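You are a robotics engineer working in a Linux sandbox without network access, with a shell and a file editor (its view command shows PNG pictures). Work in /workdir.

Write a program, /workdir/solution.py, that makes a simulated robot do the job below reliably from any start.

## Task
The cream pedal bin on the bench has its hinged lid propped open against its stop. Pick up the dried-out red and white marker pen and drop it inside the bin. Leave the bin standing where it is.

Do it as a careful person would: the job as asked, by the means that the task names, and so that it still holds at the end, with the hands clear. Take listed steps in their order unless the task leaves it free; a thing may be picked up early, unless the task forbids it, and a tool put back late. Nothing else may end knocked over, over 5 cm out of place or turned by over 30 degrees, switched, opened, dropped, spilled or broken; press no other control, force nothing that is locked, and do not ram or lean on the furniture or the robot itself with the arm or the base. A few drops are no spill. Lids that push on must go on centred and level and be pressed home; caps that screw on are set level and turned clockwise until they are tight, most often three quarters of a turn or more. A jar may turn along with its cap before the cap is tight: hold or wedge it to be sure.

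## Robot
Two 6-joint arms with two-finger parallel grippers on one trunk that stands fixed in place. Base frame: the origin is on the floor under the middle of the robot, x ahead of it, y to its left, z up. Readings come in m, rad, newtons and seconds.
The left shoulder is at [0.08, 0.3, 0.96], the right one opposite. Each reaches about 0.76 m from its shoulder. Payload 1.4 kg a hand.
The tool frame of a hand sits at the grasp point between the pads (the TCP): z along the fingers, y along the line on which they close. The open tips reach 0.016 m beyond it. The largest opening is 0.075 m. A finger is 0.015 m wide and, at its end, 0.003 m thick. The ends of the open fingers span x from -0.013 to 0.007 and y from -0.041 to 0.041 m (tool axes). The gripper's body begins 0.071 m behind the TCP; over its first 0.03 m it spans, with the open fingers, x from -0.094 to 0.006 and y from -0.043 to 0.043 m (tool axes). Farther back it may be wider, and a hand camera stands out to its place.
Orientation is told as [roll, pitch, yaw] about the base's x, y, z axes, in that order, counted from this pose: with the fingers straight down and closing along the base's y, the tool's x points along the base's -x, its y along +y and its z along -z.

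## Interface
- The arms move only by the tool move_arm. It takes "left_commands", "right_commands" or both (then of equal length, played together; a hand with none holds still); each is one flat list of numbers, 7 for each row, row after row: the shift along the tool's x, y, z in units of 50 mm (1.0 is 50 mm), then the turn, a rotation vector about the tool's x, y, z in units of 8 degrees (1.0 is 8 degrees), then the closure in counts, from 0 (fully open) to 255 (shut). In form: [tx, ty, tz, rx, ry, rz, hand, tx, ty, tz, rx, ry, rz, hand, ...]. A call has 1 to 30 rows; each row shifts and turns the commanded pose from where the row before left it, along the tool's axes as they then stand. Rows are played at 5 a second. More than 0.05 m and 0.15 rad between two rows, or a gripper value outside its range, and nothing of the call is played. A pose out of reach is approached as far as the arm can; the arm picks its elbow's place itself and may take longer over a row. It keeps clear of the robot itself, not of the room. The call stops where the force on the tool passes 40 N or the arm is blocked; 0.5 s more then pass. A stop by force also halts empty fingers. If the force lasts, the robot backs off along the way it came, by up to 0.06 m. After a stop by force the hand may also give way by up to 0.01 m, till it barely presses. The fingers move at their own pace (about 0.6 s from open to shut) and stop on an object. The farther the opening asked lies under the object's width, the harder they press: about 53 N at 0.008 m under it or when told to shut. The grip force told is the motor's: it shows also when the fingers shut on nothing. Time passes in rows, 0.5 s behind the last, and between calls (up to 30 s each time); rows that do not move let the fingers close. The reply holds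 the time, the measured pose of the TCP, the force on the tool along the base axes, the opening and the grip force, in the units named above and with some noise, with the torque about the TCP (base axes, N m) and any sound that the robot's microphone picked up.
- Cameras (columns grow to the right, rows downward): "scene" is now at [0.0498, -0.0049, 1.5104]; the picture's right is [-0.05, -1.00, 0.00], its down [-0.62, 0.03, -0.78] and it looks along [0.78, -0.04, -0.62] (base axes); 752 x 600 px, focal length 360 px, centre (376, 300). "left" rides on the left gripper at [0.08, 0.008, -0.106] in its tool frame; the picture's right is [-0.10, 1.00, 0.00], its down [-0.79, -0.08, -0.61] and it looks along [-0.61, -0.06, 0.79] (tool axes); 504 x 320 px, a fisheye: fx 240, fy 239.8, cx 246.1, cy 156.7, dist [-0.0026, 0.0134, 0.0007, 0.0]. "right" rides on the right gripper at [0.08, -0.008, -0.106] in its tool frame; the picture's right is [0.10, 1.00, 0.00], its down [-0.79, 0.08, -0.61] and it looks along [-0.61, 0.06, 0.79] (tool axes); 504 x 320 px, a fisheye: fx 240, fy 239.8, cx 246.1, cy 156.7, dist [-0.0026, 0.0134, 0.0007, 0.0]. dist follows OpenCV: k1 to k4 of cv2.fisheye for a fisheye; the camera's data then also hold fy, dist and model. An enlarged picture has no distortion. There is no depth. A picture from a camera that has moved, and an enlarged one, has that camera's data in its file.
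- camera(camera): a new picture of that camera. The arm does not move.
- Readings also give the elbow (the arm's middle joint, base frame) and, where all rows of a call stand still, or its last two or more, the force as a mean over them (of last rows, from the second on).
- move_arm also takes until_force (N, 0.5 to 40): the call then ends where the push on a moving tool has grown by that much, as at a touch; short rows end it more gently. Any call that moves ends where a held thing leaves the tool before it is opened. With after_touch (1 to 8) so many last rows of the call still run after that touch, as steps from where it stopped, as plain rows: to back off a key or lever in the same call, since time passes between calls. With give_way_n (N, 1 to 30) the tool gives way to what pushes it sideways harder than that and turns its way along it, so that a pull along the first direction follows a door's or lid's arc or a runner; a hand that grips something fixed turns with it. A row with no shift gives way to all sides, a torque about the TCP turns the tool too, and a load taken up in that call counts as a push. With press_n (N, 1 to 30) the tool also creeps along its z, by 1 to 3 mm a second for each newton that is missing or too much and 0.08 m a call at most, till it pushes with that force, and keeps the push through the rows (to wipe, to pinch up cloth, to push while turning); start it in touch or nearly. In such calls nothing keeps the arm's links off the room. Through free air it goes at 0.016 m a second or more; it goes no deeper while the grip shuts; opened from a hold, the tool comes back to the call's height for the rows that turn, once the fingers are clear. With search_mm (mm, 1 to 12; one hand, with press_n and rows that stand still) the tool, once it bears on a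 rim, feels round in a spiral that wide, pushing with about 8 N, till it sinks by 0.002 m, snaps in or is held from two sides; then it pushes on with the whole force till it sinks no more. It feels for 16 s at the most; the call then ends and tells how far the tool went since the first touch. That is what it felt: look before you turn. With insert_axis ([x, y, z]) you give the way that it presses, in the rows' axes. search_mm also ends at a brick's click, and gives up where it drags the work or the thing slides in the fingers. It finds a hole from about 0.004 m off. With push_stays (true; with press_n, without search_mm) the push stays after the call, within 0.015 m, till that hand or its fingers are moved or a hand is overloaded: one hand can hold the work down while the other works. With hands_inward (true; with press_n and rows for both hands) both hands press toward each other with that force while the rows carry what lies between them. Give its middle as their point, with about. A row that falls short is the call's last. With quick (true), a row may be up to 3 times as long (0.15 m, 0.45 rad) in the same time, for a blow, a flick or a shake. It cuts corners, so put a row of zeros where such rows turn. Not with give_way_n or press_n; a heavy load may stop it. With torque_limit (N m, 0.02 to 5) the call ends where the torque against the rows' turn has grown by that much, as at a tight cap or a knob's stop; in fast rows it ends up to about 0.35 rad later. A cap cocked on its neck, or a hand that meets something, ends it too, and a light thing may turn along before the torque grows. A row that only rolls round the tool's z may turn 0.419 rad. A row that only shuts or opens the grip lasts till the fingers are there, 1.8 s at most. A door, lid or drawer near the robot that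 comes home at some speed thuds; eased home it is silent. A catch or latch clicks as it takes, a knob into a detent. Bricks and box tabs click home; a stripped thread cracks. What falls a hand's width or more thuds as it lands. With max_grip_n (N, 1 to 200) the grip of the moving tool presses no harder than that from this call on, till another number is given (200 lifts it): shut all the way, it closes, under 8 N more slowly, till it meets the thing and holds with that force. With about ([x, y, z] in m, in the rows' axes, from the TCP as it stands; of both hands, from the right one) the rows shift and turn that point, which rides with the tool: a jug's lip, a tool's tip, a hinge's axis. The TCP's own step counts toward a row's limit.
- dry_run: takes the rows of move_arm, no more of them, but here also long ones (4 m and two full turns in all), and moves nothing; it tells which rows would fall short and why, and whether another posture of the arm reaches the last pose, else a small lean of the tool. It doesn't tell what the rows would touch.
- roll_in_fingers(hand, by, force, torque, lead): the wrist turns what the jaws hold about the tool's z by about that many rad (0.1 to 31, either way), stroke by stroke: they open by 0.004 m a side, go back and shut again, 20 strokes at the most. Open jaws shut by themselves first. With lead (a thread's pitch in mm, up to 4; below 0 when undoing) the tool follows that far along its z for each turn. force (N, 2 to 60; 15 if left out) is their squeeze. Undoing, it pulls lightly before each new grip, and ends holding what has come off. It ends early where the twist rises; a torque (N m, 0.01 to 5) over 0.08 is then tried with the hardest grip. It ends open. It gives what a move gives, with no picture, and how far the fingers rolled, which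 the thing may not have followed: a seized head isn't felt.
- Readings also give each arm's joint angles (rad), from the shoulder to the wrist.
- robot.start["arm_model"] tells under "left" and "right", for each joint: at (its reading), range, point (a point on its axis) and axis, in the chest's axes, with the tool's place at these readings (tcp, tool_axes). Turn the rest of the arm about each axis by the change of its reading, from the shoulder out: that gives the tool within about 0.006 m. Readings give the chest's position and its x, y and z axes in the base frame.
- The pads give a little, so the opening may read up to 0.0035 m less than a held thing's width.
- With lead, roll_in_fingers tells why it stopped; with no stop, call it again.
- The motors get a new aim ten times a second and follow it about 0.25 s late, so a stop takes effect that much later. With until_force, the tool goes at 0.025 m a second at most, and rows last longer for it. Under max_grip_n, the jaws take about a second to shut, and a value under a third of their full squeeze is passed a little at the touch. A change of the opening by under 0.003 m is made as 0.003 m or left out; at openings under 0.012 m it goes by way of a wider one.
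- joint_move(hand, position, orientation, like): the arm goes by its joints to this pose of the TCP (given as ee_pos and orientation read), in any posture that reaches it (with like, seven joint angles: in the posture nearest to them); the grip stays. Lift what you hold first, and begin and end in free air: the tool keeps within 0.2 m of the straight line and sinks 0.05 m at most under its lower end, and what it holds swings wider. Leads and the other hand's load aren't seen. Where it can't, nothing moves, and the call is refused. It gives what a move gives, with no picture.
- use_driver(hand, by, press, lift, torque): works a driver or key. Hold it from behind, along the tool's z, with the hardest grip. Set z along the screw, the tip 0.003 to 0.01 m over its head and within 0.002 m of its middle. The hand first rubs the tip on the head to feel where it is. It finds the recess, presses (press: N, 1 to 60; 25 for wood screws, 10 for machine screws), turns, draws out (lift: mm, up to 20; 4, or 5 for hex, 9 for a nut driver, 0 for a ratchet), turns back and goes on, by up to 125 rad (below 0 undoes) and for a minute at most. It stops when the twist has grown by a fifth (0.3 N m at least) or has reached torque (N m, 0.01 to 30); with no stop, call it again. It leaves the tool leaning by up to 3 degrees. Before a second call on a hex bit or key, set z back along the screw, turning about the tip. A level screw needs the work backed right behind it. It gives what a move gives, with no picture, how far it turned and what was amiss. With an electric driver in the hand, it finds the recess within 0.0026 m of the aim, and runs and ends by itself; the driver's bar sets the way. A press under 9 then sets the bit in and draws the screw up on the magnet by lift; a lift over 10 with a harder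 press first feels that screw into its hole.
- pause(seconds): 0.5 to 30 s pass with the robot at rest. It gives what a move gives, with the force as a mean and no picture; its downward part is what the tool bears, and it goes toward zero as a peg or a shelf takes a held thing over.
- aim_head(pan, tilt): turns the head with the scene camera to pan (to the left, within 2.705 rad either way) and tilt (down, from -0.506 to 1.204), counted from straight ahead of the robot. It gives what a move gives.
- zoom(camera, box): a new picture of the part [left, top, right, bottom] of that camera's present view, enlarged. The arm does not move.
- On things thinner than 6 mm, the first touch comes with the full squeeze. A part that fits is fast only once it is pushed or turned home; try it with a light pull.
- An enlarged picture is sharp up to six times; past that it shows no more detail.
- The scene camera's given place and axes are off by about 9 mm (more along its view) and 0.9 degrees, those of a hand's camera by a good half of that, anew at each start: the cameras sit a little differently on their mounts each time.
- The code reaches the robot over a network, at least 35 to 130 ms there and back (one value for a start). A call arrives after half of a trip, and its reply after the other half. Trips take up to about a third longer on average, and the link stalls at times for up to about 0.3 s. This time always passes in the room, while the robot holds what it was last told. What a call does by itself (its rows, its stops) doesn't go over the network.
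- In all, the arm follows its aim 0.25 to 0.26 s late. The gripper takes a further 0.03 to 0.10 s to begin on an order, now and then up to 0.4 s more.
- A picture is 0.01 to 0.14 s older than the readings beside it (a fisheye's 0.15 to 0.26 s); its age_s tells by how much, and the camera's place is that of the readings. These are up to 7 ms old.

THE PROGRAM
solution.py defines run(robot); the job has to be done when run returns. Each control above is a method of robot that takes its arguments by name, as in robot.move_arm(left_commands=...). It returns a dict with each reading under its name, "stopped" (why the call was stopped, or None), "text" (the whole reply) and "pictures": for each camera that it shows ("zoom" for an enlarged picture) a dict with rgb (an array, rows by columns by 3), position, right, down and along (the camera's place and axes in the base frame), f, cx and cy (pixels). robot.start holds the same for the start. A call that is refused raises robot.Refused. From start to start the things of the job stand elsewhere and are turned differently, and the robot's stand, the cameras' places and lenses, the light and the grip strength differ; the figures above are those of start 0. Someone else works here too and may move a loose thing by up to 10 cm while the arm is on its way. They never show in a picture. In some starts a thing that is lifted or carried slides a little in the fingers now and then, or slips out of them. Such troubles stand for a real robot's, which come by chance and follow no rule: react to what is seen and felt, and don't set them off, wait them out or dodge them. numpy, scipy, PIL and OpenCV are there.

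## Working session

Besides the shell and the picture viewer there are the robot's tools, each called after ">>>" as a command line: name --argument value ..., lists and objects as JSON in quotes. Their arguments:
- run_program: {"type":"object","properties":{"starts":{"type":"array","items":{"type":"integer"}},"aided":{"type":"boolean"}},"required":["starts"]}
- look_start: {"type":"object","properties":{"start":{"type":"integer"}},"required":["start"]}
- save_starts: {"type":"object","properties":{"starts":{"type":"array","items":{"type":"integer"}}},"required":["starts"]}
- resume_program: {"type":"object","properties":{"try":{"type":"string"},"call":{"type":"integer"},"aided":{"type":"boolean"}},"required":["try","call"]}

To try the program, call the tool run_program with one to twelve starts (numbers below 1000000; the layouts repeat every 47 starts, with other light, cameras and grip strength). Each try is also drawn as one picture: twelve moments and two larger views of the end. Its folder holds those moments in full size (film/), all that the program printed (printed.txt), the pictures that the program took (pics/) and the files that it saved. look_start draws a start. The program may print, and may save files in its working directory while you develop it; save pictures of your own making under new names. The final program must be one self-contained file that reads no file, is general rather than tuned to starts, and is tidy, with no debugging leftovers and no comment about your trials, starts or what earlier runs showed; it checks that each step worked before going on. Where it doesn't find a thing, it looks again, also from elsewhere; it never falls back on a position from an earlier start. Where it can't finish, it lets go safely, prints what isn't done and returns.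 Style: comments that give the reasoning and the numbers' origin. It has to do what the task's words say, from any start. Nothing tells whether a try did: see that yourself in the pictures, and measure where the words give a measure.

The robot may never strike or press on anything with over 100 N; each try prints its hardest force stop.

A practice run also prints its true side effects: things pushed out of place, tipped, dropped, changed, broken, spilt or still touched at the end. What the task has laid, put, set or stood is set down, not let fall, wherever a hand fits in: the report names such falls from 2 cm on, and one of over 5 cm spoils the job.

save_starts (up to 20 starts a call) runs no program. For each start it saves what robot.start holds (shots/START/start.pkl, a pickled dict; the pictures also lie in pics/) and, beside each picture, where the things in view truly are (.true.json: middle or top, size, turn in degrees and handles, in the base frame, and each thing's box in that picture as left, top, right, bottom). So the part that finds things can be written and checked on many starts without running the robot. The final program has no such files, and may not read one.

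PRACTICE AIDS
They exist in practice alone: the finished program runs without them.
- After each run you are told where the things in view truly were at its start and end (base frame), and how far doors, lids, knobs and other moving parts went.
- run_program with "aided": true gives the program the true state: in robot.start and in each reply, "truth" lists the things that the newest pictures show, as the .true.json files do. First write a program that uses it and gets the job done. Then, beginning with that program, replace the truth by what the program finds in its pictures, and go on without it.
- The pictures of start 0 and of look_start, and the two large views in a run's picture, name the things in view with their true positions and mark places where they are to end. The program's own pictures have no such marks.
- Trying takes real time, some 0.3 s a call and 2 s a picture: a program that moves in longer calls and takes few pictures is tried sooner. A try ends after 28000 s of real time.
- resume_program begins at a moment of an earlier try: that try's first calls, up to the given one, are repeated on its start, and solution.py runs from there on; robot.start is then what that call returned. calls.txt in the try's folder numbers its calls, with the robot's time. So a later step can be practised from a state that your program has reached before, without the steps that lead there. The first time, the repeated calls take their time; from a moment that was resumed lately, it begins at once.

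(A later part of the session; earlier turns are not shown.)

>>> run_program --starts '[4,31]' --aided true

```text
start 4: the program ran to its end; ended at 19 s after 10 calls; force stops 0; side effects: none; picture: runs/007_start4/film.png
truly, at the start (base frame, m): marker pen middle [0.45, 0.083, 0.869], turned 66.0 degrees; pedal bin middle [0.571, -0.125, 1.032], turned -90.0 degrees; rubber stamp middle [0.531, 0.295, 0.899], turned -90.0 degrees; pedal middle [0.421, -0.125, 0.899], turned to -0.0 degrees (shut 0.0, open 6.0); cash drawer middle [0.567, 0.12, 0.749], slid to 0.0 (shut 0.0, open 0.27); butter cracker box middle [0.728, 0.357, 0.966], turned 84.0 degrees; chicken cracker box middle [0.724, 0.155, 0.927], turned 95.0 degrees; flap middle [0.724, 0.155, 0.994], turned to -0.0 degrees (shut 0.0, open 170.0); stock card middle [0.775, -0.36, 0.86], turned -93.0 degrees; flap middle [0.728, 0.357, 1.072], turned to -0.0 degrees (shut 0.0, open 170.0); left bench cupboard door middle [0.449, -0.341, 0.486], turned to 0.0 degrees (shut 0.0, open 108.0); graham cracker box middle [0.818, 0.327, 0.955], turned 94.0 degrees; saltine cracker box middle [0.766, 0.509, 0.983], turned -89.0 degrees; coin middle [0.79, -0.11, 0.861], turned 160.0 degrees; bench scale tare button middle [0.714, -0.605, 0.879], slid to -0.0 (shut 0.0, open 0.002)
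truly, at the end (base frame, m): marker pen middle [0.55, 0.069, 0.869], turned 58.0 degrees; pedal bin middle [0.571, -0.125, 1.032], turned -90.0 degrees; pedal middle [0.421, -0.125, 0.899], turned to -0.0 degrees (shut 0.0, open 6.0); rubber stamp middle [0.531, 0.295, 0.899], turned -90.0 degrees; stock card middle [0.775, -0.36, 0.86], turned -93.0 degrees; left bench cupboard door middle [0.449, -0.341, 0.486], turned to 0.0 degrees (shut 0.0, open 108.0); bench scale tare button middle [0.714, -0.605, 0.879], slid to -0.0 (shut 0.0, open 0.002); top bench drawer unit drawer middle [0.658, 0.64, 0.736], slid to 0.0 (shut 0.0, open 0.495)
truly, parts that move: pedal turns from 0 (shut) to 6 (open) degrees: -0 at the start, -0 to -0 on the way, -0 at the end; cash drawer slides from 0 (shut) to 270 (open) mm: 0 at the start, 0 to 0 on the way, 0 at the end; flap turns from 0 (shut) to 170 (open) degrees: -0 at the start, -0 to -0 on the way, -0 at the end; flap turns from 0 (shut) to 170 (open) degrees: -0 at the start, -0 to -0 on the way, -0 at the end; left bench cupboard door turns from 0 (shut) to 108 (open) degrees: 0 at the start, 0 to 0 on the way, 0 at the end; bench scale tare button slides from 0 (shut) to 2 (open) mm: -0 at the start, -0 to -0 on the way, -0 at the end; flap turns from 0 (shut) to 170 (open) degrees: -0 at the start, -0 to -0 on the way, -0 at the end; top bench drawer unit drawer slides from 0 (shut) to 495 (open) mm: 0 at the start, 0 to 0 on the way, 0 at the end
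  t 2.0 pos [0.3971 0.3    0.97  ] err [-1.3 -0.1 -5.4] [-0.1  0.8 -0. ] F [-0.2  0.5 -2. ] w 0.075  
  t 5.0 pos [0.3064 0.5514 1.0007] err [ 2.5  0.3 -3.2] [-0.5  0.7 -0.2] F [-0.9 -1.2 -1. ] w 0.075  
survey bin [ 0.5615 -0.1328  0.    ] pen (array([0.446, 0.076, 0.869]), array([0.4288, 0.9034, 0.    ])) true [0.571, -0.125, 1.032] [0.45, 0.083, 0.869]
edge 0.4115
grasp left along 0.0 pitch/lean/skew [0. 0. 0.] gap 0.0516 cost 0.2417 q [-0.427   0.729   1.2436  1.169   0.     -1.5547]
route gap 0.0543 ends 0.1315 0.0543 cost 0.2196 2.6285
  t 10.8 pos [0.4473 0.0758 0.9564] err [ 1.3 -0.2  5.4] [-0.5 -0.8  0. ] F [-0.9  0.5  0.8] w 0.0521  
   pen (array([0.4541, 0.0717, 0.869 ]), np.float64(64.9)) true ([0.45, 0.083, 0.869], 66.0, 0)
grasp left along 0.0 pitch/lean/skew [ 0. -3.  0.] gap 0.0597 cost 0.4337 q [-0.4282  0.711   1.2732  1.1051  0.0005 -1.5616]
  t 13.0 pos [0.4517 0.0733 0.9009] err [-0.6  0.8 -5.7] [0.2 0.7 0. ] F [ 4.  -1.6 -0.8] w 0.0521  
   pen (array([0.5622, 0.0526, 0.869 ]), np.float64(54.9)) true ([0.55, 0.069, 0.869], 58.0, 162)
MOVED LATE
  t 14.4 pos [0.4497 0.0748 0.9428] err [-0.5  1.3 -8.7] [0.2 0.7 0.1] F [ 1.6 -1.5 -0.9] w 0.0521  
route gap 0.0484 ends 0.0779 0.1263 cost 0.2161 2.3051
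  t 19.3 pos [0.3042 0.5494 1.001 ] err [ 0.3 -1.7 -2.9] [-0.6  0.4  0.3] F [2.7 1.7 2.7] w 0.0521  
survey bin [ 0.5615 -0.1329  0.    ] pen (array([0.5472, 0.06  , 0.869 ]), array([0.5346, 0.8451, 0.    ])) true [0.571, -0.125, 1.032] [0.55, 0.069, 0.869]

start 31: the program ran to its end; ended at 22 s after 10 calls; force stops 0; side effects: none; picture: runs/007_start31/film.png
truly, at the start (base frame, m): marker pen middle [0.644, 0.1, 0.869], turned 70.0 degrees; pedal bin middle [0.671, -0.175, 1.032], turned -90.0 degrees; pedal middle [0.521, -0.175, 0.899], turned to -0.0 degrees (shut 0.0, open 6.0); rubber stamp middle [0.631, 0.245, 0.899], turned -90.0 degrees; cash drawer middle [0.667, 0.07, 0.749], slid to 0.0 (shut 0.0, open 0.27); left bench cupboard door middle [0.549, -0.391, 0.486], turned to 0.0 degrees (shut 0.0, open 108.0); butter cracker box middle [0.828, 0.307, 0.966], turned 84.0 degrees
truly, at the end (base frame, m): marker pen middle [0.644, 0.1, 0.869], turned 70.0 degrees; pedal bin middle [0.671, -0.175, 1.032], turned -90.0 degrees; pedal middle [0.521, -0.175, 0.899], turned to -0.0 degrees (shut 0.0, open 6.0); ink pad lid middle [0.833, -0.275, 0.876], turned to -0.0 degrees (shut 0.0, open 180.0); left bench cupboard door middle [0.549, -0.391, 0.486], turned to 0.0 degrees (shut 0.0, open 108.0); ink pad middle [0.834, -0.275, 0.865], turned -90.0 degrees; coin middle [0.82, -0.16, 0.861], turned 60.0 degrees
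truly, parts that move: pedal turns from 0 (shut) to 6 (open) degrees: -0 at the start, -0 to -0 on the way, -0 at the end; cash drawer slides from 0 (shut) to 270 (open) mm: 0 at the start, 0 to 0 on the way, 0 at the end; left bench cupboard door turns from 0 (shut) to 108 (open) degrees: 0 at the start, 0 to 0 on the way, 0 at the end; flap turns from 0 (shut) to 170 (open) degrees: -0 at the start, -0 to -0 on the way, -0 at the end; flap turns from 0 (shut) to 170 (open) degrees: -0 at the start, -0 to -0 on the way, -0 at the end; flap turns from 0 (shut) to 170 (open) degrees: -0 at the start, -0 to -0 on the way, -0 at the end; flap turns from 0 (shut) to 170 (open) degrees: -0 at the start, -0 to -0 on the way, -0 at the end; void key slides from 0 (shut) to 3 (open) mm: -0 at the start, -0 to -0 on the way, -0 at the end
  t 2.0 pos [0.3963 0.2996 0.9695] err [-0.3  0.3 -5.9] [0.  0.8 0.1] F [-0.9 -1.7 -2.2] w 0.075  
  t 5.0 pos [0.3035 0.5515 1.0014] err [-0.4  0.4 -2.5] [-0.1  0.6  0.1] F [2.2 2.  0.5] w 0.075  
survey bin [ 0.6689 -0.1607  0.    ] pen (array([0.6438, 0.1157, 0.869 ]), array([0.3422, 0.9396, 0.    ])) true [0.671, -0.175, 1.032] [0.644, 0.1, 0.869]
edge 0.5089
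grasp left along 0.0 pitch/lean/skew [-15.  21. -10.] gap 0.044 cost 3.4478 q [-0.4436  1.1636  0.5502  1.0425 -0.2323  1.6478]
route gap 0.0449 ends 0.1272 0.0514 cost 0.2445 1.1515
  t 11.7 pos [0.6047 0.113  0.9556] err [-1.1  1.8  6.8] [-0.8 -0.5  0.3] F [-0.5  0.   0.7] w 0.052  
   pen (array([0.6407, 0.1049, 0.869 ]), np.float64(67.5)) true ([0.644, 0.1, 0.869], 70.0, 0)
grasp left along 0.0 pitch/lean/skew [-15.  21. -10.] gap 0.0441 cost 3.5006 q [-0.4587  1.1387  0.5997  1.0118 -0.2215  1.6749]
  t 13.9 pos [0.6192 0.104  0.9143] err [-2.7  0.5  6.1] [ 0.1 -0.1  0.2] F [-4.8  2.  -0.1] w 0.052  
   pen None true ([0.644, 0.1, 0.869], 70.0, 0)
MOVED LATE
  t 15.5 pos [0.6048 0.1044 0.9402] err [ 2.3  2.3 -8.6] [ 0.2  0.7 -0.1] F [ 3.6 -1.1 -1.2] w 0.052  
route gap 0.0504 ends 0.0646 0.1263 cost 0.2455 1.1408
  t 22.0 pos [0.3058 0.5542 1.0022] err [ 1.9  3.1 -1.7] [ 0.2  0.1 -0.4] F [2.6 3.6 2.4] w 0.052  
survey bin [ 0.6687 -0.1607  0.    ] pen (array([0.6435, 0.1157, 0.869 ]), array([0.3416, 0.9399, 0.    ])) true [0.671, -0.175, 1.032] [0.644, 0.1, 0.869]
```

```bash
cd /workdir && ls && ls dev runs && cat dev/core.py
```

```text
dev
pics
runs
shots
solution.py
start0
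dev:
build.sh
core.py
dbg.py
hands.py
kin.py
lib.py
main.py
o.png
sheet.py
sheet0.png
sheet12.png
sheet18.png
sheet24.png
sheet30.png
sheet6.png
t1.py
t2.py
t3.py
t4.py
t5.py
vis0.py
vis1.py
z1.png
z2.png
z3.png
z4.png

runs:
003_start31
004_start31
005_start31
005_start4
006_start31
006_start4
007_start31
007_start4
"""Pick up the red and white marker pen and drop it into the open pedal bin."""
import cv2
import numpy as np
from scipy import ndimage
from scipy.optimize import least_squares
from scipy.spatial.transform import Rotation

UP = np.array([0.0, 0.0, 1.0])

BENCH_Z = 0.86
PEN_HALF, PEN_RADIUS = 0.0675, 0.009
CAP_AT, PLUG_AT = 0.044, -0.063
PEN_Z = BENCH_Z + PEN_RADIUS
RIM_Z, BIN_RADIUS, MOUTH_RADIUS = BENCH_Z + 0.35, 0.125, 0.114
BAND_RADIUS, RIM_BAND_Z, FOOT_BAND_Z = 0.123, BENCH_Z + 0.343, BENCH_Z + 0.036

MAX_OPENING, TIP = 0.075, 0.016
GRASP_OPENING, RELEASE_OPENING = 0.052, 0.05


class Setback(Exception):
    """A step did not work; the job is taken up again from a fresh look."""


def turn(axes, *angles):
    """Matrices of turns about the named moving axes; the angles may be arrays."""
    return Rotation.from_euler(axes, np.stack(np.broadcast_arrays(*angles), -1)).as_matrix()


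def heading(angle):
    return np.stack([np.cos(angle), np.sin(angle), np.zeros_like(angle)], -1)


def grid(*values):
    return [a.ravel() for a in np.meshgrid(*values, indexing="ij")]


def norm(v):
    return np.linalg.norm(v, axis=-1)


def chain(a, b, radius, count):
    return np.c_[np.linspace(a, b, count), np.full(count, radius)]


# ---------------------------------------------------------------- pictures

class View:
    def __init__(self, picture):
        rgb = picture["rgb"].astype(np.float32) + 1
        grey = rgb.mean(2)
        self.rgb = rgb / np.median(rgb[grey > np.percentile(grey, 55)], axis=0)
        self.grey = self.rgb.mean(2)
        self.origin = np.array(picture["position"], float)
        self.axes = np.column_stack([picture["right"], picture["down"], picture["along"]])
        self.focal = np.array([picture["f"], picture.get("fy", picture["f"])])
        self.centre = np.array([picture["cx"], picture["cy"]])
        self.dist = picture["dist"] if picture.get("model") == "fisheye" else None

    def _stretch(self, angle):
        return 1 + sum(k * angle ** (2 * i + 2) for i, k in enumerate(self.dist))

    def project(self, points):
        local = (points - self.origin) @ self.axes
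        side = np.maximum(norm(local[..., :2]), 1e-9)
        if self.dist is None:
            scale = 1 / np.maximum(local[..., 2], 1e-3)
        else:
            angle = np.arctan2(side, local[..., 2])
            scale = angle * self._stretch(angle) / side
        return local[..., :2] * scale[..., None] * self.focal + self.centre

    def rays(self, pixels):
        xy = (np.asarray(pixels, float) - self.centre) / self.focal
        side = np.maximum(norm(xy), 1e-9)[..., None]
        angle = np.arctan(side)
        if self.dist is not None:
            for _ in range(6):
                angle = side / self._stretch(angle)
        return np.concatenate([xy / side * np.sin(angle), np.cos(angle)], -1) @ self.axes.T

    def on_level(self, pixels, z):
        rays = self.rays(pixels)
        return self.origin + rays * ((z - self.origin[2]) / np.minimum(rays[..., 2:], -1e-3))

    def sample(self, image, points, outside=0.0):
        pixels = self.project(points)
        return ndimage.map_coordinates(image, [pixels[..., 1], pixels[..., 0]], order=1, cval=outside)

    def nudged(self, rise, tilt, pivot):
        other = object.__new__(View)
        other.__dict__.update(self.__dict__)
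        error = Rotation.from_rotvec([*tilt, 0]).as_matrix()
        other.origin = pivot + error @ (self.origin - pivot) + rise * UP
        other.axes = error @ self.axes
        return other


def red_blobs(view):
    r, g, b = view.rgb.transpose(2, 0, 1)
    red = (r > 1.6 * g) & (r > 0.25) & (np.abs(g - b) < 0.35 * (r - g))
    _, _, stats, middles = cv2.connectedComponentsWithStats(red.astype(np.uint8))
    return red, [(middles[i], stats[i, cv2.CC_STAT_AREA]) for i in range(1, len(stats))
                 if stats[i, cv2.CC_STAT_AREA] >= 3]


def find_pen(view, slack):
    red, blobs = red_blobs(view)
    red = red.astype(np.float32)
    white = view.rgb.min(2)
    places = [view.on_level(pixel, PEN_Z) for pixel, _ in blobs]
    areas = [n * (norm(p - view.origin) / view.focal[0]) ** 2 for p, (_, n) in zip(places, blobs)]
    best, best_cost = None, np.inf
    for i, cap in enumerate(places):
        if not 2e-4 < areas[i] < 2.5e-3:
            continue
        for j, plug in enumerate(places):
            stretch = abs(norm(cap - plug) / (CAP_AT - PLUG_AT) - 1)
            if stretch > slack or not 0.02 < areas[j] / areas[i] < 0.9:
                continue
            line = np.linspace(plug, cap, 21)
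            across = np.cross(UP, cap - plug) / norm(cap - plug)
            sides = np.concatenate([line + 0.028 * across, line - 0.028 * across])
            ground = np.percentile(view.sample(white, sides), 60)
            barrel = np.mean(view.sample(white, line[3:14]) > max(0.7 * ground, 0.3))
            capped = np.mean(view.sample(red, line[18:]))
            cost = stretch + (1 - barrel) + (1 - capped) + 3 * np.mean(view.sample(red, sides))
            if barrel > 0.55 and cost < min(best_cost, 0.8):
                best, best_cost = np.array([blobs[i][0], blobs[j][0]]), cost
    return best


def pen_from_ends(cap, plug):
    axis = (cap - plug) / norm(cap - plug)
    return (cap + plug) / 2 - axis * (CAP_AT + PLUG_AT) / 2, axis


def pen_from_hand(view, tcp):
    pixels = find_pen(view, slack=0.35)
    if pixels is None:
        return None

    def ends(x):
        return view.nudged(x[0], x[1:], tcp).on_level(pixels, PEN_Z)

    def misfit(x):
        cap, plug = ends(x)
        return np.r_[(norm(cap - plug) - (CAP_AT - PLUG_AT)) / 0.002, x[0] / 0.006, x[1:] / 0.05]

    return pen_from_ends(*ends(least_squares(misfit, np.zeros(3), x_scale=0.01).x))


def find_mouth(view):
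    step = 0.005
    xs, ys = np.arange(0.2, 1.1, step), np.arange(-0.8, 0.8, step)
    top = view.sample(view.grey, np.stack(np.broadcast_arrays(xs[:, None], ys, RIM_Z), -1), outside=0.5)
    k = np.arange(-44, 45) * step
    radius = np.hypot(k[:, None], k)
    mouth = radius < 0.108
    wall = (np.hypot(k[:, None] + 0.055, k) < 0.11) & (radius > 0.15)
    score = (cv2.filter2D(np.float32(top < 0.35), -1, mouth / mouth.sum())
             * cv2.filter2D(np.float32(top > 0.65), -1, wall / wall.sum()))
    i, j = np.unravel_index(score.argmax(), score.shape)
    return np.array([xs[i], ys[j], 0]) if score[i, j] > 0.78 else None


def band_edge(view, middle, z, way, span):
    toward = view.origin - middle
    around = np.arctan2(toward[1], toward[0]) + np.radians(np.linspace(-72, 72, 49))
    heights = z + way * np.arange(-span, span, 0.001)
    points = middle + BAND_RADIUS * heading(around)[:, None] + heights[:, None] * UP
    edge = []
    for levels, pixels in zip(view.sample(view.grey, points), view.project(points)):
        cream = np.median(levels[:8])
        k = np.argmax(levels < 0.62 * cream)
        if k > 0 and cream > 0.5 and levels.min() < 0.5 * cream:
            part = (levels[k - 1] - 0.62 * cream) / (levels[k - 1] - levels[k])
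            edge.append(pixels[k - 1] + part * (pixels[k] - pixels[k - 1]))
    return np.reshape(edge, (-1, 2))


def find_bin(view):
    middle = find_mouth(view)
    if middle is None:
        return None
    x = np.r_[middle[:2], np.zeros(3)]

    def corrected(x):
        return view.nudged(x[2], x[3:], view.origin)

    def misfit(x):
        off = [norm(corrected(x).on_level(edge, z)[:, :2] - x[:2]) - BAND_RADIUS for edge, z in edges]
        return np.r_[np.concatenate(off) / 0.002, x[2] / 0.007, x[3:] / 0.009]

    for span in (0.045, 0.02):
        edges = [(band_edge(corrected(x), np.r_[x[:2], 0], z, way, span), z)
                 for z, way in ((RIM_BAND_Z, 1), (FOOT_BAND_Z, -1))]
        x = least_squares(misfit, x, loss="cauchy", x_scale=0.01).x
    if np.sum(np.abs(misfit(x)[:-3]) < 1) < 45:
        return None
    return np.r_[x[:2], 0], corrected(x)


# ---------------------------------------------------------------- obstacles

class Room:
    CELL = 0.01
    CORNER = np.array([0.2, -0.8, BENCH_Z + 0.005])
    SHAPE = (85, 160, 40)

    def __init__(self, view, bin_middle, pen):
        self.bin = bin_middle
        self.offset = np.zeros(3)
        cells = self.CORNER + self.CELL * np.moveaxis(np.indices(self.SHAPE), 0, -1)
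        back = np.arange(0, 0.4, 0.005)
        beside = bin_middle + np.stack(np.broadcast_arrays(-back[:, None], np.arange(0.15, 0.45, 0.01), BENCH_Z), -1)
        strip = np.stack([view.sample(view.rgb[..., c], beside) for c in range(3)], -1)
        bench = np.median(strip[:12], axis=(0, 1))
        self.edge = bin_middle[0] - back[np.argmax(np.median(strip.mean(2), axis=1) < 0.6 * bench.mean())] + 0.025

        colour = cv2.GaussianBlur(view.rgb / np.float32(bench), (0, 0), 1.0)
        high, low = colour.max(2), colour.min(2)
        contrast = cv2.morphologyEx(colour.mean(2), cv2.MORPH_GRADIENT, np.ones((3, 3)))
        thing = np.uint8((low < 0.72 * high) | (high < 0.45) | (contrast > 0.15))
        if pen is not None:
            ends = view.project(pen[0] + np.outer([-PEN_HALF, PEN_HALF], pen[1])).round().astype(int)
            width = int(0.032 * view.focal[0] / norm(pen[0] - view.origin)) + 4
            cv2.line(thing, tuple(ends[0]), tuple(ends[1]), 0, width)
        thing = cv2.morphologyEx(thing, cv2.MORPH_CLOSE, np.ones((7, 7)))
        _, regions, stats, _ = cv2.connectedComponentsWithStats(1 - thing, connectivity=4)
        self.thing = thing = thing | (stats[regions, cv2.CC_STAT_AREA] < (0.15 * view.focal[0]) ** 2)
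        solid = np.logical_and.accumulate(view.sample(np.float32(thing), cells) > 0.3, axis=2)
        solid &= (cells[..., 0] > self.edge + 0.015) & (cells[..., 2] < BENCH_Z + 0.24)
        solid &= norm(cells[..., :2] - bin_middle[:2]) > BIN_RADIUS + 0.015
        self.solid = solid
        self.distance = (ndimage.distance_transform_edt(~solid) - 0.5) * self.CELL

    def clearance(self, balls):
        points, radii = balls[..., :3] - self.offset, balls[..., 3]
        index = np.moveaxis((points - self.CORNER) / self.CELL, -1, 0)
        things = ndimage.map_coordinates(self.distance, index, order=1, mode="nearest")
        x, y, z = np.moveaxis(points - self.bin, -1, 0)
        out, over = np.hypot(x, y) - BIN_RADIUS, z - RIM_Z
        body = np.hypot(np.maximum(out, 0), np.maximum(over, 0)) + np.minimum(np.maximum(out, over), 0)
        lid = norm(np.maximum(np.stack([0.1 - x, np.abs(y) - 0.16, -over], -1), 0))
        return (np.minimum(np.minimum(things, body), lid) - radii).min(-1)


# ---------------------------------------------------------------- the arm

def hand_balls(opening):
    half = opening / 2
    side = np.vstack([
        chain((0.004, half + 0.001, 0.013), (0.002, half + 0.018, -0.062), 0.004, 6),
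        chain((-0.010, half + 0.001, 0.013), (-0.082, half + 0.018, -0.062), 0.004, 7),
        chain((-0.002, half + 0.014, -0.066), (-0.08, half + 0.014, -0.066), 0.01, 5),
        chain((-0.003, 0.034, -0.082), (-0.085, 0.034, -0.082), 0.012, 5)])
    return np.vstack([side, side * [1, -1, 1, 1],
                      [[-0.085, 0, -0.09, 0.018]],
                      chain((-0.044, 0, -0.105), (-0.044, 0, -0.18), 0.033, 4),
                      chain((0.0, 0, -0.137), (0.06, 0, -0.124), 0.009, 4),
                      [[0.089, 0, -0.118, 0.021]]])


class Arm:
    SHOULDER, UPPER, FORE, WRIST = 0.02, 0.264, np.array([-0.06, 0, 0.245]), 0.074
    TO_TCP = np.array([0.044, 0, 0.1663])
    LOW = np.array([-1.6, -0.6, 0.38, -1.48, -1.45, -2.0])
    HIGH = np.array([1.6, 2.0, 2.9, 1.48, 1.45, 2.0])

    def __init__(self, robot, side):
        self.robot, self.side = robot, side
        self.outward = 1 if side == "left" else -1
        self.base = np.array([0.06, 0.3 * self.outward, 0.96])
        self.opening = MAX_OPENING
        self.reply = robot.start
        self.aim = self.pose()

    def forward(self, q):
        azimuth, shoulder, elbow, pitch, yaw, roll = np.moveaxis(q, -1, 0)
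        at_elbow = self.base + self.SHOULDER * heading(azimuth) + self.UPPER * turn("ZY", azimuth, shoulder)[..., 2]
        at_wrist = at_elbow + turn("ZY", azimuth, shoulder + elbow) @ self.FORE
        link = turn("ZY", azimuth, shoulder + elbow + pitch)
        at_hand = at_wrist + self.WRIST * link[..., 2]
        axes = link @ turn("XZ", yaw, roll)
        links = [(at_wrist + (at_elbow - at_wrist) * part, 0.045) for part in (0, 0.25, 0.5, 0.75)]
        links += [(at_hand - out * link[..., 0], 0.04) for out in (0.04, 0.07)]
        links += [(at_wrist - 0.05 * link[..., 0], 0.04)]
        balls = np.stack([np.concatenate([p, np.full_like(p[..., :1], r)], -1) for p, r in links], -2)
        return at_hand + axes @ self.TO_TCP, axes, balls

    def inverse(self, tcp, axes):
        hand = tcp - axes @ self.TO_TCP - self.base
        azimuth = np.arctan2(hand[..., 1], hand[..., 0])
        lean, yaw, roll = Rotation.from_matrix(turn("ZY", -azimuth, 0) @ axes).as_euler("YXZ").T
        lean = (lean + np.pi / 2) % (2 * np.pi) - np.pi / 2
        out = norm(hand[..., :2]) - self.SHOULDER - self.WRIST * np.sin(lean)
        up = hand[..., 2] - self.WRIST * np.cos(lean)
        fore = norm(self.FORE)
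        cosine = (out ** 2 + up ** 2 - self.UPPER ** 2 - fore ** 2) / (2 * self.UPPER * fore)
        bend = np.arccos(np.clip(cosine, -1, 1))
        shoulder = np.arctan2(out, up) - np.arctan2(fore * np.sin(bend), self.UPPER + fore * np.cos(bend))
        elbow = bend - np.arctan2(self.FORE[0], self.FORE[2])
        return np.stack([azimuth, shoulder, elbow, lean - shoulder - elbow, yaw, roll], -1)

    def allows(self, q, margin=0.0):
        return np.all((q > self.LOW + margin) & (q < self.HIGH - margin), -1)

    def balls(self, q, in_tool):
        tcp, axes, links = self.forward(q)
        points = tcp[..., None, :] + in_tool[:, :3] @ np.swapaxes(axes, -1, -2)
        radii = np.broadcast_to(in_tool[:, 3:], points.shape[:-1] + (1,))
        return np.concatenate([np.concatenate([points, radii], -1), links], -2)

    def read(self, name):
        return np.array(self.reply[f"{self.side}_{name}"])

    def pose(self):
        return self.read("ee_pos"), Rotation.from_euler("xyz", self.read("orientation")).as_matrix() * [-1, 1, -1]

    def look(self):
        return View(self.robot.camera(camera=self.side)["pictures"][self.side])

    def play(self, poses, openings=None, **options):
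        rows = []
        for k, (tcp, axes) in enumerate(poses):
            if openings is not None:
                self.opening = openings[k]
            before, frame = self.aim
            rows.append([*(frame.T @ (tcp - before) / 0.05),
                         *Rotation.from_matrix(frame.T @ axes).as_rotvec(degrees=True) / 8,
                         round(255 * (1 - self.opening / MAX_OPENING))])
            self.aim = tcp, axes
        for first in range(0, len(rows), 30):
            commands = [float(value) for row in rows[first:first + 30] for value in row]
            self.reply = self.robot.move_arm(**{f"{self.side}_commands": commands}, **options)
            DBG.move(self)
            if self.reply["stopped"]:
                self.aim = self.pose()
                return False
        return True

    def follow(self, waypoints, step=0.03):
        poses, here = [], self.inverse(*self.aim)
        for there in waypoints:
            tcp, axes, _ = self.forward(np.linspace(here, there, 21))
            turns = Rotation.from_matrix(np.swapaxes(axes[:-1], 1, 2) @ axes[1:]).magnitude()
            count = int(np.ceil(20 * max(norm(np.diff(tcp, axis=0)).max() / step, turns.max() / 0.13, 0.01)))
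            poses += zip(*self.forward(np.linspace(here, there, count + 1)[1:])[:2])
            here = there
        if not self.play(poses + [poses[-1]] * 2):
            raise Setback(f"the arm was stopped: {self.reply['stopped']}")

    def shift(self, by, step=0.02, **options):
        tcp, axes = self.aim
        count = max(1, int(np.ceil(norm(by) / step)))
        poses = [(tcp + by * (k + 1) / count, axes) for k in range(count)]
        return self.play(poses + ([] if options else [poses[-1]] * 2), **options)

    def set_opening(self, opening, rows=4):
        self.opening = opening
        return self.play([self.aim] * rows)


# ---------------------------------------------------------------- planning

def pen_balls(held):
    middle, axis = held
    return chain(middle - (PEN_HALF - 0.006) * axis, middle + (PEN_HALF - 0.006) * axis, 0.01, 7)


def route(arm, room, goal, in_tool, carrying=False):
    start = arm.inverse(*arm.aim)
    spread = np.array([0.2, 0.25, 0.35, 0.35, 0.2, 0.5])
    random = np.random.default_rng(0)
    vias = start + (goal - start) * random.uniform(0, 1, (300, 6)) + spread * random.normal(size=(300, 6)) * random.uniform(0, 1, (300, 1))
    vias = np.vstack([(start + goal) / 2, vias[arm.allows(vias)]])
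    parts = np.linspace(0, 1, 13)[1:, None, None]
    paths = np.concatenate([start + (vias - start) * parts, vias + (goal - vias) * parts])
    balls = arm.balls(paths.reshape(-1, 6), in_tool)
    gap = np.minimum(room.clearance(balls), (balls[..., 2] - balls[..., 3]).min(-1) - BENCH_Z).reshape(24, -1)
    cost = 0.1 * (norm(vias - start) + norm(goal - vias)) + 400 * np.sum(np.maximum(0.045 - gap, 0) ** 2, 0)
    if carrying:
        ahead = arm.forward(paths.reshape(-1, 6))[0][:, 0].reshape(24, -1)
        cost += 10 * np.mean(np.maximum(room.edge + 0.12 - ahead, 0), 0)
    best = cost.argmin()
    DBG.note('route', 'gap', gap[:, best].min(), 'ends', gap[0, best], gap[-1, best], 'cost', cost[best], cost[0])
    if gap[:, best].min() < min(0.005, gap[0, best], gap[-1, best]):
        raise Setback("no free way for the arm")
    return [vias[best], goal]


HOVER = 0.075


def plan_grasp(arm, room, pen, like=None):
    middle, axis = pen
    yaw = np.arctan2(axis[1], axis[0])
    flip, along, pitch, lean, skew = grid([0, np.pi], [-0.03, -0.02, -0.01, 0], np.radians(np.arange(-20, 46, 5)),
                                          np.radians(np.arange(-45, 46, 3)), np.radians([-20, -10, 0, 10, 20]))
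    axes = turn("ZXY", yaw + flip + skew, lean, np.pi - pitch)
    way = -heading(yaw + flip)
    grip = middle - along[:, None] * way
    depth = (PEN_RADIUS - (PEN_RADIUS + 0.003) * np.abs(axes[:, 2, 1]) - 0.01 * np.abs(axes[:, 2, 0])) / -axes[:, 2, 2]
    tcp = grip + (depth - TIP)[:, None] * axes[..., 2]
    q, q_hover = arm.inverse(tcp, axes), arm.inverse(tcp - HOVER * axes[..., 2], axes)
    cost = ((lean / 0.25) ** 2 + (pitch / 0.7) ** 2 + (skew / 0.25) ** 2 + 0.3 * (along / 0.03) ** 2
            + 2 * np.maximum(0.75 - q[:, 2], 0) + 0.1 * q[:, 5] ** 2)
    if like is not None:
        cost += 2 * norm(q - like)
    fit = np.flatnonzero(arm.allows(q) & arm.allows(q_hover))
    if not len(fit):
        return None
    fit = fit[np.argsort(cost[fit])[:4000]]
    hand = hand_balls(GRASP_OPENING)
    balls = arm.balls(q[fit], hand)
    gap = np.minimum(room.clearance(balls), room.clearance(arm.balls((q[fit] + q_hover[fit]) / 2, hand)))
    behind = np.r_[hand[:, 2] < -0.05, np.ones(balls.shape[1] - len(hand), bool)]
    gap = np.minimum(gap, (balls[:, behind, 2] - balls[:, behind, 3]).min(1) - BENCH_Z + 0.01)
    total = cost[fit] + (np.maximum(0.04 - gap, 0) / 0.012) ** 2
    k = total.argmin()
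    best = fit[k]
    DBG.note('grasp', arm.side, 'along', along[best], 'pitch/lean/skew', np.degrees([pitch[best], lean[best], skew[best]]), 'gap', gap[k], 'cost', total[k], 'q', q[best])
    if gap[k] < 0:
        return None
    held = axes[best].T @ (middle - tcp[best]), axes[best].T @ way[best]
    return dict(q=q[best], hover=q_hover[best], tcp=tcp[best], axes=axes[best], held=held, cost=total[k], gap=gap[k])


def plan_drop(arm, room, held):
    toward = room.bin + room.offset - arm.base
    azimuth = np.arctan2(toward[1], toward[0])
    short, height, pitch, roll = grid(np.arange(0.02, 0.101, 0.005), np.arange(0.03, 0.181, 0.01),
                                      np.radians(np.arange(-10, 36, 5)), np.radians([-40, -30, -15, 0, 15, 30, 40]))
    axes = turn("ZYZ", azimuth, np.pi / 2 - pitch, roll)
    tcp = room.bin + room.offset - short[:, None] * heading(azimuth) + (RIM_Z + height[:, None]) * UP
    q = arm.inverse(tcp, axes)
    fit = arm.allows(q)
    if not fit.any():
        return None
    q, tcp, axes, roll = q[fit], tcp[fit], axes[fit], roll[fit]
    gap = room.clearance(arm.balls(q, np.vstack([hand_balls(RELEASE_OPENING), pen_balls(held)])))
    middle, axis = tcp + axes @ held[0], axes @ held[1]
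    lower = middle - PEN_HALF * np.sign(axis[:, 2:]) * axis
    margin = MOUTH_RADIUS - np.maximum(*(norm((p - room.bin - room.offset)[:, :2]) for p in (middle, lower)))
    cost = ((np.maximum(0.075 - margin, 0) / 0.02) ** 2 + (np.maximum(0.03 - gap, 0) / 0.008) ** 2
            + (roll / 0.6) ** 2 + (lower[:, 2] - RIM_Z) / 0.1)
    k = cost.argmin()
    DBG.note('drop', 'D', norm(toward[:2]), 'margin', margin[k], 'gap', gap[k], 'roll', np.degrees(roll[k]), 'pitch', np.degrees(np.arcsin(axes[k, 2, 2])), 'tcp', tcp[k], 'q', q[k])
    return dict(q=q[k], tcp=tcp[k], axes=axes[k], margin=margin[k], gap=gap[k])
```

```bash
cd /workdir && cat dev/main.py dev/dbg.py dev/build.sh dev/hands.py dev/t5.py
```

```text
# ---------------------------------------------------------------- the job

PARKED = np.array([0.8, 0.2, 1.5, 1.15, 0.0, 0.0])


def park(arm):
    goal = PARKED * [arm.outward, 1, 1, 1, 1, 1]
    return goal


def survey(robot):
    view = View(robot.camera(camera="scene")["pictures"]["scene"])
    middle, view = find_bin(view)
    pixels = find_pen(view, 0.2)
    pen = None if pixels is None else pen_from_ends(*view.on_level(pixels, PEN_Z))
    DBG.note('survey bin', middle, 'pen', pen, 'true', (DBG.true('pedal bin') or {}).get('centre'), (DBG.true('marker pen') or {}).get('centre'))
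    return view, middle, pen


def show(pen):
    t = DBG.true('marker pen')
    DBG.note('   pen', None if pen is None else (pen[0].round(4), np.degrees(np.arctan2(pen[1][1], pen[1][0])).round(1)), 'true', t and (t['centre'], t['yaw'], t['tilt']))


def job(robot):
    arm = Arm(robot, "left")
    arm.shift(0.09 * UP)
    arm.follow([park(arm)])
    view, middle, pen = survey(robot)
    if pen is None:
        t = DBG.true('marker pen'); pen = np.array(t['centre']), heading(np.radians(t['yaw']))
    room = Room(view, middle, pen)
    DBG.note('edge', room.edge)
    grasp = plan_grasp(arm, room, pen)
    arm.opening = GRASP_OPENING
    arm.follow(route(arm, room, grasp["hover"], hand_balls(MAX_OPENING)))
    seen = pen_from_hand(arm.look(), arm.pose()[0]); show(seen)
    if seen is None or norm(seen[0] - pen[0]) > 0.035:
        DBG.note('MOVED'); arm.follow(route(arm, room, park(arm), hand_balls(MAX_OPENING))); survey(robot)
        return
    room.offset = (seen[0] - pen[0]) * [1, 1, 0]
    grasp = plan_grasp(arm, room, seen, like=grasp["q"])
    near = arm.inverse(grasp["tcp"] - 0.03 * grasp["axes"][:, 2], grasp["axes"])
    arm.follow([grasp["hover"], near], step=0.015)
    pen = seen
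    seen = pen_from_hand(arm.look(), arm.pose()[0]); show(seen)
    if seen is None or norm(seen[0] - pen[0]) > 0.02:
        DBG.note('MOVED LATE'); arm.follow([grasp["hover"]]); arm.follow(route(arm, room, park(arm), hand_balls(MAX_OPENING))); survey(robot)
        return
    target = grasp["tcp"] + (seen[0] - pen[0]) * [1, 1, 0]
    DBG.note('target', target)
    arm.shift(target - 0.010 * UP - arm.aim[0], step=0.006)
    show(pen_from_hand(arm.look(), arm.pose()[0]))
    sink = abs(grasp["axes"][2, 1]) * (GRASP_OPENING - 0.018) / 2
    tcp, axes = arm.aim
    arm.play([(tcp - sink * k / 4 * UP, axes) for k in (1, 2, 3, 4, 4, 4, 4, 4)], openings=[0.043, 0.035, 0.026, 0.018, 0, 0, 0, 0])
    show(pen_from_hand(arm.look(), arm.pose()[0]))
    arm.follow([grasp["hover"]], step=0.015)
    arm.look(); show(None)
    held = grasp["held"]
    drop = plan_drop(arm, room, held)
    load = np.vstack([hand_balls(0.02), pen_balls(held)])
    toward = room.bin + room.offset - arm.base
    azimuth = np.arctan2(toward[1], toward[0])
    spot = room.bin + room.offset - 0.2 * heading(azimuth - 0.45) + 1.2 * UP
    watch = arm.inverse(spot, turn("ZY", azimuth - 0.35, np.pi / 2))
    DBG.note('watch', watch, spot)
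    arm.follow(route(arm, room, watch, load, carrying=True))
    arm.look(); show(None); robot.camera(camera="scene")
    back = arm.inverse(drop["tcp"] - 0.07 * heading(azimuth), drop["axes"])
    arm.follow(route(arm, room, back, load))
    arm.look(); show(None)
    arm.follow([drop["q"]], step=0.015)
    arm.look(); show(None); robot.camera(camera="scene")
    arm.set_opening(RELEASE_OPENING, 6)
    arm.look(); show(None)
    arm.follow([back], step=0.02)
    arm.follow(route(arm, room, park(arm), hand_balls(MAX_OPENING)))
    survey(robot)


def run(robot):
    robot = DBG.wrap(robot)
    try:
        job(robot)
    except Setback as why:
        print("Setback", why)
        robot.camera(camera="scene")
    finally:
        DBG.save()


import pickle
class Dbg:
    def __init__(s): s.log=[]; s.quiet=False; s.truth={}
    def note(s,*a):
        if not s.quiet: print(*[np.round(x,4) if isinstance(x,(float,np.ndarray,np.floating)) else x for x in a])
    def move(s,arm):
        r=arm.reply; p,R=arm.pose()
        extra=[l for l in r['text'].split('\n') if not l.startswith(('left','right','chest','head','time'))]
        s.note('  t',r['time'],'pos',p,'err',((p-arm.aim[0])*1e3).round(1),Rotation.from_matrix(R@arm.aim[1].T).as_rotvec(degrees=True).round(1),'F',arm.read('contact_force'),'w',arm.read('grip_width'),r['stopped'] or '',extra or '')
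    def wrap(s,robot):
        class W:
            start=robot.start; Refused=robot.Refused
            def __getattr__(w,name):
                def f(**k):
                    r=getattr(robot,name)(**k); s.log.append((name,k,r)); return r
                return f
        s.log.append(('start',{},robot.start))
        return W()
    def true(s,name):
        for t in s.log[-1][2].get('truth',[]) if not isinstance(s.log[-1][2].get('truth'),dict) else s.log[-1][2]['truth'].get('things',[]):
            if t['name']==name: return t
    def save(s): pickle.dump(s.log,open('log.pkl','wb'))
DBG=Dbg()
np.set_printoptions(precision=4,suppress=True,linewidth=200)
cd /workdir; cat dev/core.py dev/dbg.py dev/main.py > solution.py
import sys,pickle,cv2,numpy as np
ims=[]
for d in sys.argv[1:]:
    for i,(n,k,r) in enumerate(pickle.load(open(d+'/log.pkl','rb'))):
        if n=='camera' and k['camera']!='scene':
            im=r['pictures'][k['camera']]['rgb'][:,:,::-1].copy(); cv2.putText(im,d[-12:]+' '+str(i),(5,15),0,0.5,(0,255,0),1); ims.append(im)
while len(ims)%3: ims.append(ims[0]*0)
cv2.imwrite('dev/o.png',np.vstack([np.hstack(ims[k:k+3]) for k in range(0,len(ims),3)]))
import pickle,json,time
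exec(open('dev/core.py').read()+open('dev/dbg.py').read())
class Rb: pass
ims=[];E=[]
for i in range(36):
    s=pickle.load(open(f'shots/{i}/start.pkl','rb')); t={x['name']:x for x in json.load(open(f'shots/{i}/pics/000_scene.true.json'))['things']}
    t0=time.time(); v=View(s['pictures']['scene']); b,v2=find_bin(v); px=find_pen(v2,0.2)
    if px is None: print(i,'no pen'); continue
    pen=pen_from_ends(*v2.on_level(px,PEN_Z)); m=t['marker pen']; room=Room(v2,b,pen)
    e=np.r_[(b-t['pedal bin']['centre'])[:2],(pen[0]-m['centre'])[:2],norm(np.diff(v2.on_level(px,PEN_Z),axis=0))[0]]*1e3; E.append(e)
    print(i,e.round(0),((np.degrees(np.arctan2(pen[1][1],pen[1][0]))-m['yaw']+180)%360-180).round(1),'edge',(room.edge-t['rubber stamp']['centre'][0]).round(3),'%.1fs'%(time.time()-t0))
    r=Rb(); r.start=s; arm=Arm(r,'left'); g=plan_grasp(arm,room,pen)
    if g: plan_drop(arm,room,g['held'])
    h=room.solid.sum(2)[::-1,::-1]; im=cv2.applyColorMap(np.uint8(h*10),cv2.COLORMAP_JET)[:, 15:115]; im=cv2.resize(im,None,fx=3,fy=3,interpolation=0); ims.append(im)
    cv2.putText(im,str(i),(5,20),0,0.6,(255,255,255),1)
E=np.array(E); print(E.mean(0),E.std(0))
ims+= [ims[0]*0]*(36-len(ims))
cv2.imwrite('dev/o.png',np.vstack([np.hstack(ims[k:k+6]) for k in range(0,36,6)]))
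```

```bash
cd /workdir && cat runs/007_start31/printed.txt | head -40; python dev/hands.py runs/007_start31 runs/007_start4
```

```text
  t 2.0 pos [0.3963 0.2996 0.9695] err [-0.3  0.3 -5.9] [0.  0.8 0.1] F [-0.9 -1.7 -2.2] w 0.075  
  t 5.0 pos [0.3035 0.5515 1.0014] err [-0.4  0.4 -2.5] [-0.1  0.6  0.1] F [2.2 2.  0.5] w 0.075  
survey bin [ 0.6689 -0.1607  0.    ] pen (array([0.6438, 0.1157, 0.869 ]), array([0.3422, 0.9396, 0.    ])) true [0.671, -0.175, 1.032] [0.644, 0.1, 0.869]
edge 0.5089
grasp left along 0.0 pitch/lean/skew [-15.  21. -10.] gap 0.044 cost 3.4478 q [-0.4436  1.1636  0.5502  1.0425 -0.2323  1.6478]
route gap 0.0449 ends 0.1272 0.0514 cost 0.2445 1.1515
  t 11.7 pos [0.6047 0.113  0.9556] err [-1.1  1.8  6.8] [-0.8 -0.5  0.3] F [-0.5  0.   0.7] w 0.052  
   pen (array([0.6407, 0.1049, 0.869 ]), np.float64(67.5)) true ([0.644, 0.1, 0.869], 70.0, 0)
grasp left along 0.0 pitch/lean/skew [-15.  21. -10.] gap 0.0441 cost 3.5006 q [-0.4587  1.1387  0.5997  1.0118 -0.2215  1.6749]
  t 13.9 pos [0.6192 0.104  0.9143] err [-2.7  0.5  6.1] [ 0.1 -0.1  0.2] F [-4.8  2.  -0.1] w 0.052  
   pen None true ([0.644, 0.1, 0.869], 70.0, 0)
MOVED LATE
  t 15.5 pos [0.6048 0.1044 0.9402] err [ 2.3  2.3 -8.6] [ 0.2  0.7 -0.1] F [ 3.6 -1.1 -1.2] w 0.052  
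route gap 0.0504 ends 0.0646 0.1263 cost 0.2455 1.1408
  t 22.0 pos [0.3058 0.5542 1.0022] err [ 1.9  3.1 -1.7] [ 0.2  0.1 -0.4] F [2.6 3.6 2.4] w 0.052  
survey bin [ 0.6687 -0.1607  0.    ] pen (array([0.6435, 0.1157, 0.869 ]), array([0.3416, 0.9399, 0.    ])) true [0.671, -0.175, 1.032] [0.644, 0.1, 0.869]
```

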